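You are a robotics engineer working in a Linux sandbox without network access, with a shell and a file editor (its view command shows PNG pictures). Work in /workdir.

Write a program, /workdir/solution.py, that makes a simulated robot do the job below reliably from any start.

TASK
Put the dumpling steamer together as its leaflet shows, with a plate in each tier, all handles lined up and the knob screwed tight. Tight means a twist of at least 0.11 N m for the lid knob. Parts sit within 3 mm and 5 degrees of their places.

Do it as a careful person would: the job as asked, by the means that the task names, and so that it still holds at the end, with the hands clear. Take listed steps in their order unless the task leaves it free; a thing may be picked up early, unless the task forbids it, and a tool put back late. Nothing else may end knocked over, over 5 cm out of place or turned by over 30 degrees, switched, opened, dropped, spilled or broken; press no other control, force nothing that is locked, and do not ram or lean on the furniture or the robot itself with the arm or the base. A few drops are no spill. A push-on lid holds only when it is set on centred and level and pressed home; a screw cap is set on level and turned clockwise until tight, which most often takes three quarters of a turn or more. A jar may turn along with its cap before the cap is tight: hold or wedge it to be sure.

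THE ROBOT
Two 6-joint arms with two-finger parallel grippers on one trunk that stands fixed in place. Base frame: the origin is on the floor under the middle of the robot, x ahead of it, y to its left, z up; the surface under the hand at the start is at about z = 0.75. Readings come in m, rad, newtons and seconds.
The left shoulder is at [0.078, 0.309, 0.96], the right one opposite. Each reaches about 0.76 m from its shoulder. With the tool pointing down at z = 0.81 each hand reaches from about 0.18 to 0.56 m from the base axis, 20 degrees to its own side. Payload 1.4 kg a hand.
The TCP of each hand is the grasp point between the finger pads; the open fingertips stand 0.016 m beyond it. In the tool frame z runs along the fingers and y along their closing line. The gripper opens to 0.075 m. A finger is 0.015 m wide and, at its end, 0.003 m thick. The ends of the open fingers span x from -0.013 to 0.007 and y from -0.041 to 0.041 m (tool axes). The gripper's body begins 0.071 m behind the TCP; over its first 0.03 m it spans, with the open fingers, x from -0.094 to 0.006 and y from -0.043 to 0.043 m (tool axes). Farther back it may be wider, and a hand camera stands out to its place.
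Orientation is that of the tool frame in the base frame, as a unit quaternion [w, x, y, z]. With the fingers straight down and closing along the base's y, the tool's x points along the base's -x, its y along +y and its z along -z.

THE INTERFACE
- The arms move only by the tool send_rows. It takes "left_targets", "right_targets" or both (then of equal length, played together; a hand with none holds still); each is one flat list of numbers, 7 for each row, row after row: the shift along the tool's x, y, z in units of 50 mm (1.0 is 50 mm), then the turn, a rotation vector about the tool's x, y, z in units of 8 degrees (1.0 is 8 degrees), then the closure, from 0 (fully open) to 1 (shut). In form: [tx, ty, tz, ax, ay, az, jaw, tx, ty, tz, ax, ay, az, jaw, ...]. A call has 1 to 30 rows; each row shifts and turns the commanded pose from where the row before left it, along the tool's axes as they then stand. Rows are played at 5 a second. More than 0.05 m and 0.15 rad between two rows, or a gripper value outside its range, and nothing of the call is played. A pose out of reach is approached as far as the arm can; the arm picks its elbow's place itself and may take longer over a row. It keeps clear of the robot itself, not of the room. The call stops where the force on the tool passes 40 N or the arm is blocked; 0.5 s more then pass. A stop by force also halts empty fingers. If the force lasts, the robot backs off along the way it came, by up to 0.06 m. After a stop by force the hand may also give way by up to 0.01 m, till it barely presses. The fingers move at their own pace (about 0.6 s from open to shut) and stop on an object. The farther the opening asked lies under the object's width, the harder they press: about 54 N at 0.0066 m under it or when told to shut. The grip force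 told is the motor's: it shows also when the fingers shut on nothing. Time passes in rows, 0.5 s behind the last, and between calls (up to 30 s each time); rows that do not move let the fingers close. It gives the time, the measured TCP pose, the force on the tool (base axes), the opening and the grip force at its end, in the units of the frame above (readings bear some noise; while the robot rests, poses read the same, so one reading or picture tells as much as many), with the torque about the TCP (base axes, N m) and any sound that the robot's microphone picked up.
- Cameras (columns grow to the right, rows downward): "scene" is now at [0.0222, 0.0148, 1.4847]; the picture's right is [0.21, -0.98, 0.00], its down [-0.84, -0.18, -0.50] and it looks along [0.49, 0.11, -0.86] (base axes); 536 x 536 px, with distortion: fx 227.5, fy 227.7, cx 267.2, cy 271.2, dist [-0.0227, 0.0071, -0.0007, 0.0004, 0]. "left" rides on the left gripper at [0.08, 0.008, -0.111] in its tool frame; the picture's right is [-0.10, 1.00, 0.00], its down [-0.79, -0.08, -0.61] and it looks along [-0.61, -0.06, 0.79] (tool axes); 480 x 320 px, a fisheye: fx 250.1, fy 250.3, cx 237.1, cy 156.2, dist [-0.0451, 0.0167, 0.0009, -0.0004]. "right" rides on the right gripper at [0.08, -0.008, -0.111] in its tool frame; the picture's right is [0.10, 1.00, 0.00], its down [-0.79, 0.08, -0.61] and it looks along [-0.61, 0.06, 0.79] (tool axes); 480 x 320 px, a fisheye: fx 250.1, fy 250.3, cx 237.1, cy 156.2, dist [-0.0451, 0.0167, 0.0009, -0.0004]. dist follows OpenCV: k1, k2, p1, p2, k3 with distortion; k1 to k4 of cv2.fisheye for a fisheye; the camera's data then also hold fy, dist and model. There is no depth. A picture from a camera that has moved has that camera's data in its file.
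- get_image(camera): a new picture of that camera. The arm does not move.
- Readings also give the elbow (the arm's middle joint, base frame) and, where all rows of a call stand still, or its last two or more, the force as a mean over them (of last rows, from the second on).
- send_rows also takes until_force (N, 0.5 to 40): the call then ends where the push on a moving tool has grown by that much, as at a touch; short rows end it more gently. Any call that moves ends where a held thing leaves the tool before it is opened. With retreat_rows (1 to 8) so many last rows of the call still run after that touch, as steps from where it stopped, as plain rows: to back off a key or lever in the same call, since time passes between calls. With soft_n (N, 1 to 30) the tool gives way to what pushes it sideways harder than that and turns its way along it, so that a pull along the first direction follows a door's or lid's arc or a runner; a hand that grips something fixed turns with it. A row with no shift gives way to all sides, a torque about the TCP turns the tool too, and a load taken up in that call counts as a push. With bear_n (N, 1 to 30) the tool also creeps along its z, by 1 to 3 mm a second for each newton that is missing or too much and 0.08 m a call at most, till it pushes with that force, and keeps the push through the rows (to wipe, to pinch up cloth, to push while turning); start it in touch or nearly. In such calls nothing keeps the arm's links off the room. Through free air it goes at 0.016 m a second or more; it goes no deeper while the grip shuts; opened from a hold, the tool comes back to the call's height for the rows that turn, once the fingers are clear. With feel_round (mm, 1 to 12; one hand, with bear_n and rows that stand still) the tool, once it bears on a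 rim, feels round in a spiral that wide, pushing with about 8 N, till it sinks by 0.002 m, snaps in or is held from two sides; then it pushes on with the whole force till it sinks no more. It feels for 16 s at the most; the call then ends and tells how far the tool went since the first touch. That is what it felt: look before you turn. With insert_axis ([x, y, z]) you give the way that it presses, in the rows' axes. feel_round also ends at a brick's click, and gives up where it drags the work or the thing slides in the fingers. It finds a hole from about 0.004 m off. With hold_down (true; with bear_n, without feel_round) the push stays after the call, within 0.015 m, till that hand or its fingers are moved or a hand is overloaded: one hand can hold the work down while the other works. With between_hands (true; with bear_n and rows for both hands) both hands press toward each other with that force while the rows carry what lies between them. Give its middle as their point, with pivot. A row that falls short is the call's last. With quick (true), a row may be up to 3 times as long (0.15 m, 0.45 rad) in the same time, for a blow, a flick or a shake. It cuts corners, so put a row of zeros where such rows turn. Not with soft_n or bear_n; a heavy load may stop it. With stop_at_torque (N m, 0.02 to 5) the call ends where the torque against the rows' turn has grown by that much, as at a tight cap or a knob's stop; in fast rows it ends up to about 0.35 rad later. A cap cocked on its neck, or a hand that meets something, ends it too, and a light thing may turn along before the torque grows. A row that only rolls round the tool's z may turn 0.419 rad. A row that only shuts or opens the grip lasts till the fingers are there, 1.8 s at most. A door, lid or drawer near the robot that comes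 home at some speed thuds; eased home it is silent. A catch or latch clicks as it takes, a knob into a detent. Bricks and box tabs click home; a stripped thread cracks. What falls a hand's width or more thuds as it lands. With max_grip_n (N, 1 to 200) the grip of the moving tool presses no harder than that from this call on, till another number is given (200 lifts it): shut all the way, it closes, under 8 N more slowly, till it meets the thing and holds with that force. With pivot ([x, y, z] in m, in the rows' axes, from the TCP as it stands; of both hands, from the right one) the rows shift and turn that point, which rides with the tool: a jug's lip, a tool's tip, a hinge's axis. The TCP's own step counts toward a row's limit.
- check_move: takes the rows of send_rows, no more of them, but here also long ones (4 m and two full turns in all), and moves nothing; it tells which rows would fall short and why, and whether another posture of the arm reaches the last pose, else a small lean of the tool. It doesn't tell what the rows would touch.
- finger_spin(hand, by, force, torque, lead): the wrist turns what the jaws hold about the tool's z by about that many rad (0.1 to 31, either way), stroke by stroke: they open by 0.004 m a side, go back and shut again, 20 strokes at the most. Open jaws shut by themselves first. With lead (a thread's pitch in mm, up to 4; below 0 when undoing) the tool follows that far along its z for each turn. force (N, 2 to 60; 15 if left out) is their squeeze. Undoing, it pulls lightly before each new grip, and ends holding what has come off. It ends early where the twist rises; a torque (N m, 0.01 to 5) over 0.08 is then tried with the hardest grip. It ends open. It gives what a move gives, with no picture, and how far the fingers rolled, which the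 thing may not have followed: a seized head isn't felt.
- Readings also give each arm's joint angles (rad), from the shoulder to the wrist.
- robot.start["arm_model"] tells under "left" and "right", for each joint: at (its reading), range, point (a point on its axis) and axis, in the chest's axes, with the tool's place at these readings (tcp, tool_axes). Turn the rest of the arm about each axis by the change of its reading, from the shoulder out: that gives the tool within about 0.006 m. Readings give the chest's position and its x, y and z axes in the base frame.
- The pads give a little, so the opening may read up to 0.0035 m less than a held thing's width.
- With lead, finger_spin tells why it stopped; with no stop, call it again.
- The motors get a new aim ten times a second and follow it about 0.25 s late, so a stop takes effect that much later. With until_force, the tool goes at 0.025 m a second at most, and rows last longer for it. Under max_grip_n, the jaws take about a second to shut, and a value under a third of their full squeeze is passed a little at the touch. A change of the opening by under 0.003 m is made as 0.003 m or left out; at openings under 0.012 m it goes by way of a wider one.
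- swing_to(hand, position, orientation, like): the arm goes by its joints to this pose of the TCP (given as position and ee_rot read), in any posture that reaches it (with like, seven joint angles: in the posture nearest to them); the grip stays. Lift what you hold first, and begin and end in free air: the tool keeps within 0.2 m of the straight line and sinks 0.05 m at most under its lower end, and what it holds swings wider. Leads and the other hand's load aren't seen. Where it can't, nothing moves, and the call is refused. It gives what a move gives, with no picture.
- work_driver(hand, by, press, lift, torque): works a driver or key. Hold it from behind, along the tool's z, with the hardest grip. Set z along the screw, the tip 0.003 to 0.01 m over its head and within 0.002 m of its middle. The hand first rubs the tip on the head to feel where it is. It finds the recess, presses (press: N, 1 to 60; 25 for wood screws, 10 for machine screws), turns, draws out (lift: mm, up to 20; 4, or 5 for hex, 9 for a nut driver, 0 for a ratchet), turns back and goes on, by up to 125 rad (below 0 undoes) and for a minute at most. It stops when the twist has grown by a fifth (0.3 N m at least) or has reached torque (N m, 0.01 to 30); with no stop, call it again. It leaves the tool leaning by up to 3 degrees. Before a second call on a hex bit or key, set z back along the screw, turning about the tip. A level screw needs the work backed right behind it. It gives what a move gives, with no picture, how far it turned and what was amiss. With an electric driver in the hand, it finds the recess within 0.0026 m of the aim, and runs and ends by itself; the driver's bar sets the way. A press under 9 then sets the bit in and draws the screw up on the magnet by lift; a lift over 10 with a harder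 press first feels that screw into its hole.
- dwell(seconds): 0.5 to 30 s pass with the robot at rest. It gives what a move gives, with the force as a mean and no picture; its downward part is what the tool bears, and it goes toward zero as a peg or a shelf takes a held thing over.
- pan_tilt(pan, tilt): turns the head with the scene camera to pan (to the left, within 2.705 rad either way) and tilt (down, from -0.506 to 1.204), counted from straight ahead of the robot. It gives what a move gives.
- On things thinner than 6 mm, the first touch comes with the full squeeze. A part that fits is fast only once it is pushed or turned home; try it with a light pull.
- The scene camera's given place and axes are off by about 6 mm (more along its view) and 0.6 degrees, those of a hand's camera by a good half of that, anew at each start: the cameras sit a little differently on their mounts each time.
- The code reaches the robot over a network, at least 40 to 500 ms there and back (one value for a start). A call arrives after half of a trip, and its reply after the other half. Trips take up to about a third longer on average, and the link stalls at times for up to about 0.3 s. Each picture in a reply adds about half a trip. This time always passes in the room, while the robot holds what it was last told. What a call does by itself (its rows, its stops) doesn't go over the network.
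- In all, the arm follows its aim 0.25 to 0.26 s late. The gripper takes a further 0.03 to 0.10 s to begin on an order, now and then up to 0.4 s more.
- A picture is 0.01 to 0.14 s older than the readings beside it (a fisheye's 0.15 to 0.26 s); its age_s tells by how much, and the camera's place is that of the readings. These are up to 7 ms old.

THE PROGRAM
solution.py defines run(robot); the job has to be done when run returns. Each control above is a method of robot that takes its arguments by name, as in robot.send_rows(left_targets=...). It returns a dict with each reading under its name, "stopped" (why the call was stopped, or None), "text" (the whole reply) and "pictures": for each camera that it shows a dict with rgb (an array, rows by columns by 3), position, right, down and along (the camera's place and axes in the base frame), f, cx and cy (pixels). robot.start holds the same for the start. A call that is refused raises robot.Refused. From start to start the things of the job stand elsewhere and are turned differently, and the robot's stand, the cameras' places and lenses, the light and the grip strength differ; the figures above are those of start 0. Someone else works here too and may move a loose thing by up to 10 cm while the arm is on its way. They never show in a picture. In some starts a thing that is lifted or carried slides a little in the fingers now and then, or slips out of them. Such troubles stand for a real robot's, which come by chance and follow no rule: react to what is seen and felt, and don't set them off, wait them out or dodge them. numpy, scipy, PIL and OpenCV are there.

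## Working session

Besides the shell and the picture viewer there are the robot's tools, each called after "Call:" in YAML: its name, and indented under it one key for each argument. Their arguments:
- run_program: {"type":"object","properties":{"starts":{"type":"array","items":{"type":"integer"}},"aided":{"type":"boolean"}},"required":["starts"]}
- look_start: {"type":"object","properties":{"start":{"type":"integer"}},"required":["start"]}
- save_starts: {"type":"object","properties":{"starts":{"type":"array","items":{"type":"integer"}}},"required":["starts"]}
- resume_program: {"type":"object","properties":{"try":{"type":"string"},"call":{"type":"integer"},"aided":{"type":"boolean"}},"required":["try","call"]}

Start 0 reads:
time_s: 0.0
left_position: [0.2835, 0.4308, 1.0134]
left_ee_rot: [0.001, -0.002, 1.0, 0.008]
left_contact_force: [0.1, -0.1, -0.3]
left_ft_torque: [0.0, 0.01, 0.02]
left_gripper_width: 0.0749
left_grip_force: 0.0
left_joint angles: [-0.447, 0.098, 0.0, 1.59, 1.445, 1.585, -0.443]
left_elbow: [0.101, 0.32, 1.223]
right_position: [0.2884, -0.168, 0.9871]
right_ee_rot: [0.0, -0.001, 1.0, 0.003]
right_contact_force: [0.4, -0.1, 0.1]
right_ft_torque: [0.02, 0.0, 0.02]
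right_gripper_width: 0.0749
right_grip_force: 0.0
right_joint angles: [0.449, 0.113, 0.0, 1.677, 1.347, 1.564, 0.447]
right_elbow: [0.1049, -0.2781, 1.222]
chest position: [-0.0001, 0.0002, 0.9601]
chest axes: [[1.0, 0.0004, 0.0], [-0.0004, 1.0, 0.0], [0.0, 0.0, 1.0]]
head pan, tilt: [0.213, 1.044]
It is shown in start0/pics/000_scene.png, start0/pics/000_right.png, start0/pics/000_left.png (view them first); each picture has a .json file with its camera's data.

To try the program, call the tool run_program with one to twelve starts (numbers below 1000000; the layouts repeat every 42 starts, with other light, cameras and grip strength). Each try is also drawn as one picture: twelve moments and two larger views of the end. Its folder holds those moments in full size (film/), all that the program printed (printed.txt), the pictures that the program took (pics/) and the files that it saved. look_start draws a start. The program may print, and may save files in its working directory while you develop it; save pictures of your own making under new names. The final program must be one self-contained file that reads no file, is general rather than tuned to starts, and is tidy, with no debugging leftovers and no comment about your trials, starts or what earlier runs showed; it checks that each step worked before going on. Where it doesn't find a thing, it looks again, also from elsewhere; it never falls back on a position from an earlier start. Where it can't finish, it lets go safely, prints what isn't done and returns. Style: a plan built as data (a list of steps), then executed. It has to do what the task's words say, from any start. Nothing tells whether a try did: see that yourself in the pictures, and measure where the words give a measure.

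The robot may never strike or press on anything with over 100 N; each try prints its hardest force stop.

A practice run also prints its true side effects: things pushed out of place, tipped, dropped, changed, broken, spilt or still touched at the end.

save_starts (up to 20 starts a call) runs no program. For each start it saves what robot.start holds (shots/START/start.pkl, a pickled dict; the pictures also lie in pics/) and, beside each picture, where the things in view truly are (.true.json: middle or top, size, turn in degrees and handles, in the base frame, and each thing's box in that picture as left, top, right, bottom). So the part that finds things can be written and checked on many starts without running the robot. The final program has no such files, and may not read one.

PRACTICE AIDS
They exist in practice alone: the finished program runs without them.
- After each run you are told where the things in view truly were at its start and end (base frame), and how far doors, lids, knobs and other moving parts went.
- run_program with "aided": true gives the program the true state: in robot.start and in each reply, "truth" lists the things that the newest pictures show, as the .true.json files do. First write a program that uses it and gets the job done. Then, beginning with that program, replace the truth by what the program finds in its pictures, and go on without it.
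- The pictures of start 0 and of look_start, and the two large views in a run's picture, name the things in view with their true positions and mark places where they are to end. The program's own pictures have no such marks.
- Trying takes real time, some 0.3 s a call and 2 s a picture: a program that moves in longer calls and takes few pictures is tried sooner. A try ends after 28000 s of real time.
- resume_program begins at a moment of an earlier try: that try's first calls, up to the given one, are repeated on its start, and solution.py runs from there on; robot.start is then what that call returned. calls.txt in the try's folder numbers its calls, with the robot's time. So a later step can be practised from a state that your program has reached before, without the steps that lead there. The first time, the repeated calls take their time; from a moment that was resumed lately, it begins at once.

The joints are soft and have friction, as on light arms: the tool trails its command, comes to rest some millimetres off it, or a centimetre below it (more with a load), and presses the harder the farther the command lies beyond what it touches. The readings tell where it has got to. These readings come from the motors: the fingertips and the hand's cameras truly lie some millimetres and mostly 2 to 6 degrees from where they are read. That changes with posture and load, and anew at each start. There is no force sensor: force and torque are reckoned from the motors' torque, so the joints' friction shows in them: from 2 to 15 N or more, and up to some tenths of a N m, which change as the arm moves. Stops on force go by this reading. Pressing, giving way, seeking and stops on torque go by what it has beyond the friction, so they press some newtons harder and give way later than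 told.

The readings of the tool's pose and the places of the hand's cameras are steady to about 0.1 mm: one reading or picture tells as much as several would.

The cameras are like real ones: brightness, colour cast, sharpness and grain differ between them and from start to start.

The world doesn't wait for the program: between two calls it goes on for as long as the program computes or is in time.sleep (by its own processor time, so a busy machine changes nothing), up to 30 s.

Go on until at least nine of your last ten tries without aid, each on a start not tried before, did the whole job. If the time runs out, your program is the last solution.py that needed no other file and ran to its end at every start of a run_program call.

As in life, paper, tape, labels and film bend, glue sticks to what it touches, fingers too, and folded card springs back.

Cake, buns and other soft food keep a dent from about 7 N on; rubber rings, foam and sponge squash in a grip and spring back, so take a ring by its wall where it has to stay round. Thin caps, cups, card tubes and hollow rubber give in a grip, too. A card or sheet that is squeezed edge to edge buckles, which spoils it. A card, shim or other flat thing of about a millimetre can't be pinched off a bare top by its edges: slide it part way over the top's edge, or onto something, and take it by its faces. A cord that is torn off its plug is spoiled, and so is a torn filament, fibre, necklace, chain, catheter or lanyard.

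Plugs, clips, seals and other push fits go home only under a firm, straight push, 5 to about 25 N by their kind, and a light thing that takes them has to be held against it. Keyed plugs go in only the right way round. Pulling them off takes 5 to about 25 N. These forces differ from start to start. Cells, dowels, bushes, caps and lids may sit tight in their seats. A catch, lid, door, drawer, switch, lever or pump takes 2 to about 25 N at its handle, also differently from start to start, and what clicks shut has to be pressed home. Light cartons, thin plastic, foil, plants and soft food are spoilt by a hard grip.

```bash
cd /workdir; ls -laR . | head -50; nproc; free -g; python3 -c "import cv2, scipy, numpy; print(cv2.__version__, scipy.__version__, numpy.__version__)"; pip list 2>/dev/null
```

```text
.:
total 16
drwxr-xr-x  4 agent agent 4096 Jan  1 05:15 .
drwxr-xr-x 22 root  root  4096 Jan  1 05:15 ..
drwxr-xr-x  2 agent agent 4096 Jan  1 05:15 pics
drwxr-xr-x  3 agent agent 4096 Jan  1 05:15 start0

./pics:
total 8
drwxr-xr-x 2 agent agent 4096 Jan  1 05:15 .
drwxr-xr-x 4 agent agent 4096 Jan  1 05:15 ..

./start0:
total 12
drwxr-xr-x 3 agent agent 4096 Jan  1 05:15 .
drwxr-xr-x 4 agent agent 4096 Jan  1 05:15 ..
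drwxr-xr-x 2 agent agent 4096 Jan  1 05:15 pics

./start0/pics:
total 864
drwxr-xr-x 2 agent agent   4096 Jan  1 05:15 .
drwxr-xr-x 3 agent agent   4096 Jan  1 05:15 ..
-rw-r--r-- 1 agent agent    276 Jan  1  1970 000_left.json
-rw-r--r-- 1 agent agent 248493 Jan  1  1970 000_left.png
-rw-r--r-- 1 agent agent    273 Jan  1  1970 000_right.json
-rw-r--r-- 1 agent agent 206341 Jan  1  1970 000_right.png
-rw-r--r-- 1 agent agent    277 Jan  1  1970 000_scene.json
-rw-r--r-- 1 agent agent 403756 Jan  1  1970 000_scene.png
2
               total        used        free      shared  buff/cache   available
Mem:               3           0           3           0           0           3
Swap:              0           0           0
4.12.0 1.16.1 2.3.5
```

View /workdir/start0/pics/000_scene.png

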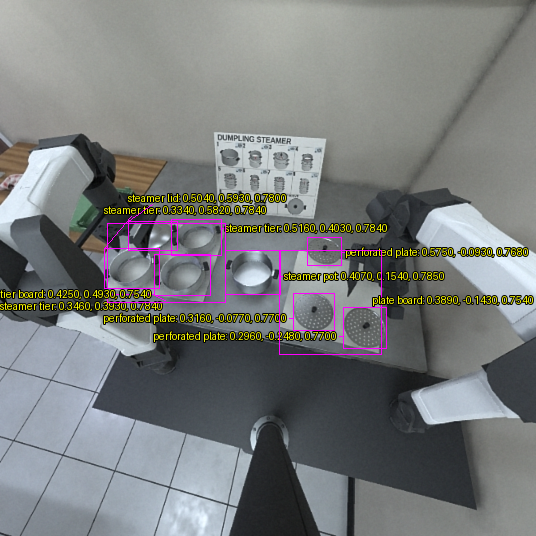

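View /workdir/start0/pics/000_right.png

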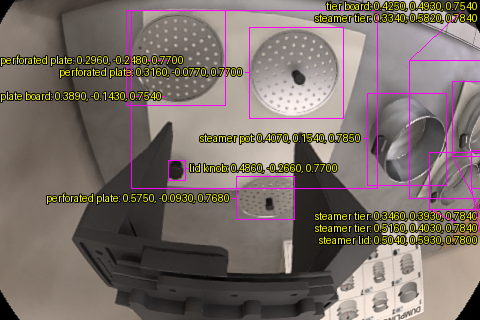

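View /workdir/start0/pics/000_left.png

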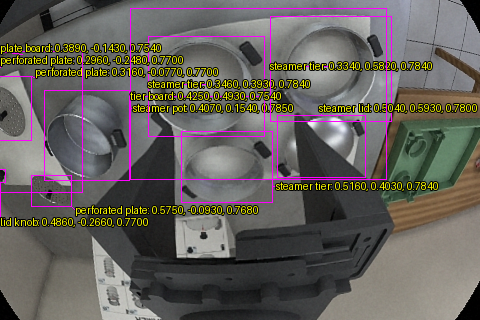

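Call:
save_starts:
  starts: [0,1,2,3,4,5,6,7,8,9,10,11,12,13,14,15,16,17,18,19]

```text
shots/0: start.pkl, pics/000_scene.true.json, pics/000_right.true.json, pics/000_left.true.json
shots/1: start.pkl, pics/000_scene.true.json, pics/000_right.true.json, pics/000_left.true.json
shots/2: start.pkl, pics/000_scene.true.json, pics/000_right.true.json, pics/000_left.true.json
shots/3: start.pkl, pics/000_scene.true.json, pics/000_right.true.json, pics/000_left.true.json
shots/4: start.pkl, pics/000_scene.true.json, pics/000_right.true.json, pics/000_left.true.json
shots/5: start.pkl, pics/000_scene.true.json, pics/000_right.true.json, pics/000_left.true.json
shots/6: start.pkl, pics/000_scene.true.json, pics/000_right.true.json, pics/000_left.true.json
shots/7: start.pkl, pics/000_scene.true.json, pics/000_right.true.json, pics/000_left.true.json
shots/8: start.pkl, pics/000_scene.true.json, pics/000_right.true.json, pics/000_left.true.json
shots/9: start.pkl, pics/000_scene.true.json, pics/000_right.true.json, pics/000_left.true.json
shots/10: start.pkl, pics/000_scene.true.json, pics/000_right.true.json, pics/000_left.true.json
shots/11: start.pkl, pics/000_scene.true.json, pics/000_right.true.json, pics/000_left.true.json
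shots/12: start.pkl, pics/000_scene.true.json, pics/000_right.true.json, pics/000_left.true.json
shots/13: start.pkl, pics/000_scene.true.json, pics/000_right.true.json, pics/000_left.true.json
shots/14: start.pkl, pics/000_scene.true.json, pics/000_right.true.json, pics/000_left.true.json
shots/15: start.pkl, pics/000_scene.true.json, pics/000_right.true.json, pics/000_left.true.json
shots/16: start.pkl, pics/000_scene.true.json, pics/000_right.true.json, pics/000_left.true.json
shots/17: start.pkl, pics/000_scene.true.json, pics/000_right.true.json, pics/000_left.true.json
shots/18: start.pkl, pics/000_scene.true.json, pics/000_right.true.json, pics/000_left.true.json
shots/19: start.pkl, pics/000_scene.true.json, pics/000_right.true.json, pics/000_left.true.json
```

```bash
cd /workdir; cat start0/pics/*.json; ls -R shots | head -40
```

```text
{"position": [0.2019, 0.4367, 1.1237], "right": [0.0929, 0.9956, 0.0156], "down": [0.7866, -0.0831, 0.6119], "along": [0.6105, -0.0445, -0.7908], "f": 250.1, "cx": 237.1, "cy": 156.2, "fy": 250.3, "dist": [-0.0451, 0.0167, 0.0009, -0.0004], "model": "fisheye", "age_s": 0.192}{"position": [0.2091, -0.1767, 1.098], "right": [-0.0997, 0.995, 0.0069], "down": [0.7875, 0.0747, 0.6118], "along": [0.6082, 0.0664, -0.791], "f": 250.1, "cx": 237.1, "cy": 156.2, "fy": 250.3, "dist": [-0.0451, 0.0167, 0.0009, -0.0004], "model": "fisheye", "age_s": 0.236}{"position": [0.0222, 0.0148, 1.4847], "right": [0.2123, -0.9772, 0.0], "down": [-0.8449, -0.1835, -0.5025], "along": [0.4911, 0.1067, -0.8646], "f": 227.5, "cx": 267.2, "cy": 271.2, "fy": 227.7, "dist": [-0.0227, 0.0071, -0.0007, 0.0004, 0], "model": "radial", "age_s": 0.025}shots:
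0
1
10
11
12
13
14
15
16
17
18
19
2
3
4
5
6
7
8
9

shots/0:
pics
start.pkl

shots/0/pics:
000_left.json
000_left.png
000_left.true.json
000_right.json
000_right.png
000_right.true.json
000_scene.json
000_scene.png
000_scene.true.json

shots/1:
pics
start.pkl
```

```bash
cd /workdir; cat shots/0/pics/000_scene.true.json; echo; cat shots/0/pics/000_right.true.json; echo; python3 -c "
import pickle, pprint
d=pickle.load(open('shots/0/start.pkl','rb'))
for k,v in d.items():
    if k=='pictures':
        for c,p in v.items(): print(c,{kk:(vv if kk!='rgb' else vv.shape) for kk,vv in p.items()})
    else: print(k, v)
"
python3 -c "
import cv2
im=cv2.imread('shots/0/pics/000_scene.png')
cv2.imwrite('/tmp/a.png', cv2.resize(im[110:370,90:410],None,fx=4,fy=4,interpolation=cv2.INTER_CUBIC))
"
```

```text
{"time_s": 0.0, "things": [{"name": "steamer pot", "centre": [0.407, 0.154, 0.785], "size": [0.188, 0.144, 0.07], "yaw": -91.0, "tilt": 0, "foot_top_z": [0.75, 0.82], "box": [225, 250, 280, 294]}, {"name": "steamer tier", "centre": [0.346, 0.393, 0.784], "size": [0.188, 0.144, 0.052], "yaw": -59.0, "tilt": 0, "foot_top_z": [0.758, 0.81], "box": [154, 254, 210, 295]}, {"name": "perforated plate", "centre": [0.316, -0.077, 0.77], "size": [0.134, 0.134, 0.025], "yaw": 172.0, "tilt": 0, "foot_top_z": [0.758, 0.783], "box": [293, 293, 334, 330]}, {"name": "steamer tier", "centre": [0.516, 0.403, 0.784], "size": [0.188, 0.144, 0.052], "yaw": -59.0, "tilt": 0, "foot_top_z": [0.758, 0.81], "box": [171, 219, 221, 255]}, {"name": "perforated plate", "centre": [0.575, -0.093, 0.768], "size": [0.134, 0.134, 0.025], "yaw": 76.0, "tilt": 5, "foot_top_z": [0.749, 0.788], "box": [307, 237, 341, 265]}, {"name": "steamer tier", "centre": [0.334, 0.582, 0.784], "size": [0.188, 0.144, 0.052], "yaw":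 -59.0, "tilt": 0, "foot_top_z": [0.758, 0.81], "box": [104, 248, 159, 288]}, {"name": "perforated plate", "centre": [0.296, -0.248, 0.77], "size": [0.134, 0.134, 0.025], "yaw": -2.0, "tilt": 0, "foot_top_z": [0.758, 0.783], "box": [343, 307, 386, 348]}, {"name": "steamer lid", "centre": [0.504, 0.593, 0.78], "size": [0.188, 0.144, 0.044], "yaw": -59.0, "tilt": 0, "foot_top_z": [0.758, 0.802], "box": [128, 221, 177, 250]}, {"name": "lid knob", "centre": [0.486, -0.266, 0.77], "size": [0.032, 0.032, 0.024], "yaw": 155.0, "tilt": 0, "foot_top_z": [0.758, 0.782]}, {"name": "plate board", "centre": [0.389, -0.143, 0.754], "size": [0.32, 0.32, 0.008], "yaw": -94.0, "tilt": 0, "foot_top_z": [0.75, 0.758], "box": [279, 250, 381, 354]}, {"name": "tier board", "centre": [0.425, 0.493, 0.754], "size": [0.37, 0.33, 0.008], "yaw": -87.0, "tilt": 0, "foot_top_z": [0.75, 0.758], "box": [107, 223, 225, 302]}]}
{"time_s": 0.0, "things": [{"name": "steamer pot", "centre": [0.407, 0.154, 0.785], "size": [0.188, 0.144, 0.07], "yaw": -91.0, "tilt": 0, "foot_top_z": [0.75, 0.82], "box": [367, 93, 446, 185]}, {"name": "steamer tier", "centre": [0.346, 0.393, 0.784], "size": [0.188, 0.144, 0.052], "yaw": -59.0, "tilt": 0, "foot_top_z": [0.758, 0.81], "box": [452, 81, 511, 156]}, {"name": "perforated plate", "centre": [0.316, -0.077, 0.77], "size": [0.134, 0.134, 0.025], "yaw": 172.0, "tilt": 0, "foot_top_z": [0.758, 0.783], "box": [249, 27, 343, 118]}, {"name": "steamer tier", "centre": [0.516, 0.403, 0.784], "size": [0.188, 0.144, 0.052], "yaw": -59.0, "tilt": 0, "foot_top_z": [0.758, 0.81], "box": [429, 152, 482, 209]}, {"name": "perforated plate", "centre": [0.575, -0.093, 0.768], "size": [0.134, 0.134, 0.025], "yaw": 76.0, "tilt": 5, "foot_top_z": [0.749, 0.788], "box": [236, 176, 294, 219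]}, {"name": "steamer tier", "centre": [0.334, 0.582, 0.784], "size": [0.188, 0.144, 0.052], "yaw": -59.0, "tilt": 0, "foot_top_z": [0.758, 0.81], "box": [491, 95, 512, 152]}, {"name": "perforated plate", "centre": [0.296, -0.248, 0.77], "size": [0.134, 0.134, 0.025], "yaw": -2.0, "tilt": 0, "foot_top_z": [0.758, 0.783], "box": [126, 10, 225, 105]}, {"name": "steamer lid", "centre": [0.504, 0.593, 0.78], "size": [0.188, 0.144, 0.044], "yaw": -59.0, "tilt": 0, "foot_top_z": [0.758, 0.802], "box": [471, 150, 504, 188]}, {"name": "lid knob", "centre": [0.486, -0.266, 0.77], "size": [0.032, 0.032, 0.024], "yaw": 155.0, "tilt": 0, "foot_top_z": [0.758, 0.782], "box": [168, 160, 185, 180]}, {"name": "plate board", "centre": [0.389, -0.143, 0.754], "size": [0.32, 0.32, 0.008], "yaw": -94.0, "tilt": 0, "foot_top_z": [0.75, 0.758], "box": [131, 10, 377, 188]}, {"name": "tier board", "centre": [0.425, 0.493, 0.754], "size": [0.37, 0.33, 0.008], "yaw": -87.0, "tilt": 0, "foot_top_z": [0.75, 0.758], "box": [409, 60, 512, 198]}]}
stopped None
text time_s: 0.0
left_position: [0.2835, 0.4308, 1.0134]
left_ee_rot: [0.001, -0.002, 1.0, 0.008]
left_contact_force: [0.1, -0.1, -0.3]
left_ft_torque: [0.0, 0.01, 0.02]
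left_gripper_width: 0.0749
left_grip_force: 0.0
left_joint angles: [-0.447, 0.098, 0.0, 1.59, 1.445, 1.585, -0.443]
left_elbow: [0.101, 0.32, 1.223]
right_position: [0.2884, -0.168, 0.9871]
right_ee_rot: [0.0, -0.001, 1.0, 0.003]
right_contact_force: [0.4, -0.1, 0.1]
right_ft_torque: [0.02, 0.0, 0.02]
right_gripper_width: 0.0749
right_grip_force: 0.0
right_joint angles: [0.449, 0.113, 0.0, 1.677, 1.347, 1.564, 0.447]
right_elbow: [0.1049, -0.2781, 1.222]
chest position: [-0.0001, 0.0002, 0.9601]
chest axes: [[1.0, 0.0004, 0.0], [-0.0004, 1.0, 0.0], [0.0, 0.0, 1.0]]
head pan, tilt: [0.213, 1.044]
time_s 0.0
left_position [0.2835, 0.4308, 1.0134]
left_ee_rot [0.001, -0.002, 1.0, 0.008]
left_contact_force [0.1, -0.1, -0.3]
left_ft_torque [0.0, 0.01, 0.02]
left_gripper_width 0.0749
left_grip_force 0.0
left_joint angles [-0.447, 0.098, 0.0, 1.59, 1.445, 1.585, -0.443]
left_elbow [0.101, 0.32, 1.223]
right_position [0.2884, -0.168, 0.9871]
right_ee_rot [0.0, -0.001, 1.0, 0.003]
right_contact_force [0.4, -0.1, 0.1]
right_ft_torque [0.02, 0.0, 0.02]
right_gripper_width 0.0749
right_grip_force 0.0
right_joint angles [0.449, 0.113, 0.0, 1.677, 1.347, 1.564, 0.447]
right_elbow [0.1049, -0.2781, 1.222]
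chest position [-0.0001, 0.0002, 0.9601]
chest axes [[1.0, 0.0004, 0.0], [-0.0004, 1.0, 0.0], [0.0, 0.0, 1.0]]
head pan, tilt [0.213, 1.044]
scene {'position': array([0.0222, 0.0148, 1.4847]), 'right': array([ 0.2123, -0.9772,  0.    ]), 'down': array([-0.8449, -0.1835, -0.5025]), 'along': array([ 0.4911,  0.1067, -0.8646]), 'f': 227.5, 'cx': 267.2, 'cy': 271.2, 'fy': 227.7, 'dist': array([-0.0227,  0.0071, -0.0007,  0.0004,  0.    ]), 'model': 'radial', 'age_s': 0.025, 'rgb': (536, 536, 3)}
right {'position': array([ 0.2091, -0.1767,  1.098 ]), 'right': array([-0.0997,  0.995 ,  0.0069]), 'down': array([0.7875, 0.0747, 0.6118]), 'along': array([ 0.6082,  0.0664, -0.791 ]), 'f': 250.1, 'cx': 237.1, 'cy': 156.2, 'fy': 250.3, 'dist': array([-0.0451,  0.0167,  0.0009, -0.0004]), 'model': 'fisheye', 'age_s': 0.236, 'rgb': (320, 480, 3)}
left {'position': array([0.2019, 0.4367, 1.1237]), 'right': array([0.0929, 0.9956, 0.0156]), 'down': array([ 0.7866, -0.0831,  0.6119]), 'along': array([ 0.6105, -0.0445, -0.7908]), 'f': 250.1, 'cx': 237.1, 'cy': 156.2, 'fy': 250.3, 'dist': array([-0.0451,  0.0167,  0.0009, -0.0004]), 'model': 'fisheye', 'age_s': 0.192, 'rgb': (320, 480, 3)}
arm_model {'left': {'at': [-0.4468, 0.09704, 0.0, 1.59069, 1.44566, 1.58441, -0.44331], 'range': [[-2.58309, 3.01942], [-1.53589, 2.05949], [0.0, 0.0], [0.03491, 3.05433], [-1.53589, 1.53589], [0.03491, 3.10669], [-2.05949, 2.05949]], 'point': [[0.06, 0.3, -0.0409], [0.078, 0.3086, 0.0], [0.078, 0.3086, 0.0], [0.1011, 0.3197, 0.2628], [0.3269, 0.4278, 0.2938], [0.363, 0.4452, 0.2201], [0.3274, 0.4287, 0.1845]], 'axis': [[0.0, 0.0, -1.0], [-0.4321, 0.9018, 0.0], [0.0, 0.0, 0.0], [-0.4321, 0.9018, 0.0], [-0.4321, 0.9018, 0.0], [0.9018, 0.4321, 0.0081], [-0.0014, -0.0158, 0.9999]], 'slides': [False, False, False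, False, False, False, False], 'tcp': [0.2836, 0.4306, 0.0534], 'tool_axes': [[-1.0, -0.0036, -0.0015], [-0.0037, 0.9999, 0.0158], [0.0014, 0.0158, -0.9999]]}, 'right': {'at': [0.44785, 0.11345, 0.0, 1.67761, 1.34827, 1.56416, 0.44646], 'range': [[-2.58309, 3.01942], [-1.53589, 2.05949], [0.0, 0.0], [0.03491, 3.05433], [-1.53589, 1.53589], [0.03491, 3.10669], [-2.05949, 2.05949]], 'point': [[0.06, -0.3, -0.0409], [0.078, -0.2913, 0.0], [0.078, -0.2913, 0.0], [0.105, -0.2784, 0.2623], [0.3323, -0.1692, 0.2673], [0.368, -0.152, 0.1934], [0.3324, -0.1689, 0.158]], 'axis': [[0.0, 0.0, 1.0], [-0.4331, 0.9014, 0.0], [0.0, 0.0, 0.0], [-0.4331, 0.9014, 0.0], [-0.4331, 0.9014, 0.0], [-0.9014, -0.4331, -0.0023], [-0.0008, 0.0069, -1.0]], 'slides': [False, False, False, False, False, False, False], 'tcp': [0.2883, -0.168, 0.0271], 'tool_axes': [[-1.0, -0.0014, 0.0008], [-0.0014, 1.0, 0.0069], [-0.0008, 0.0069, -1.0]]}}
```

View /tmp/a.png

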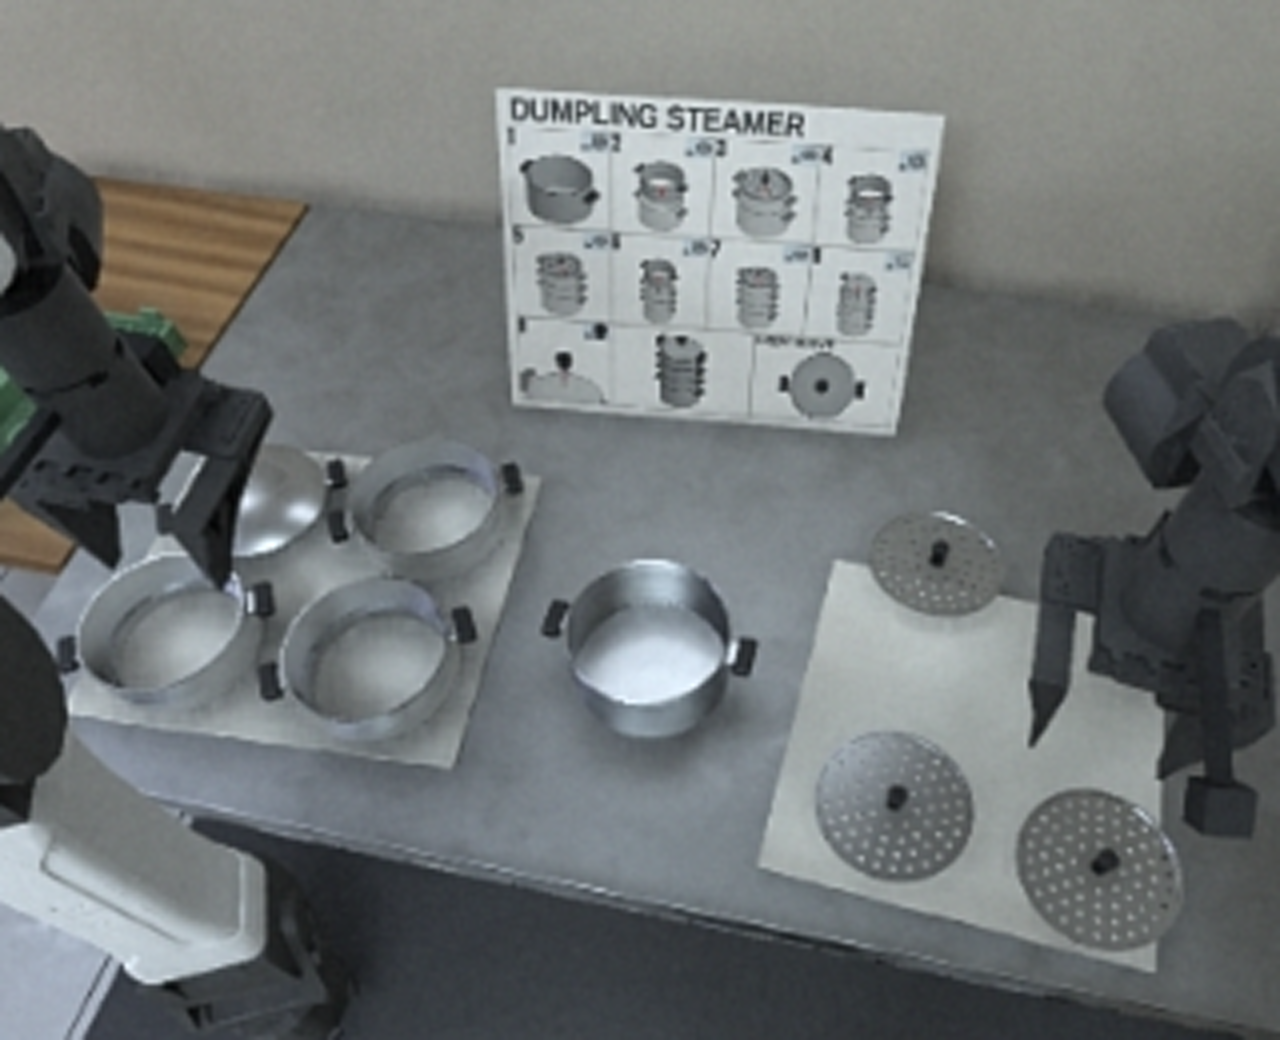

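Call:
save_starts:
  starts: [20,21,22,23,24,25,26,27,28,29,30,31,32,33,34,35,36,37,38,39]

```text
shots/20: start.pkl, pics/000_scene.true.json, pics/000_right.true.json, pics/000_left.true.json
shots/21: start.pkl, pics/000_scene.true.json, pics/000_right.true.json, pics/000_left.true.json
shots/22: start.pkl, pics/000_scene.true.json, pics/000_right.true.json, pics/000_left.true.json
shots/23: start.pkl, pics/000_scene.true.json, pics/000_right.true.json, pics/000_left.true.json
shots/24: start.pkl, pics/000_scene.true.json, pics/000_right.true.json, pics/000_left.true.json
shots/25: start.pkl, pics/000_scene.true.json, pics/000_right.true.json, pics/000_left.true.json
shots/26: start.pkl, pics/000_scene.true.json, pics/000_right.true.json, pics/000_left.true.json
shots/27: start.pkl, pics/000_scene.true.json, pics/000_right.true.json, pics/000_left.true.json
shots/28: start.pkl, pics/000_scene.true.json, pics/000_right.true.json, pics/000_left.true.json
shots/29: start.pkl, pics/000_scene.true.json, pics/000_right.true.json, pics/000_left.true.json
shots/30: start.pkl, pics/000_scene.true.json, pics/000_right.true.json, pics/000_left.true.json
shots/31: start.pkl, pics/000_scene.true.json, pics/000_right.true.json, pics/000_left.true.json
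shots/32: start.pkl, pics/000_scene.true.json, pics/000_right.true.json, pics/000_left.true.json
shots/33: start.pkl, pics/000_scene.true.json, pics/000_right.true.json, pics/000_left.true.json
shots/34: start.pkl, pics/000_scene.true.json, pics/000_right.true.json, pics/000_left.true.json
shots/35: start.pkl, pics/000_scene.true.json, pics/000_right.true.json, pics/000_left.true.json
shots/36: start.pkl, pics/000_scene.true.json, pics/000_right.true.json, pics/000_left.true.json
shots/37: start.pkl, pics/000_scene.true.json, pics/000_right.true.json, pics/000_left.true.json
shots/38: start.pkl, pics/000_scene.true.json, pics/000_right.true.json, pics/000_left.true.json
shots/39: start.pkl, pics/000_scene.true.json, pics/000_right.true.json, pics/000_left.true.json
```

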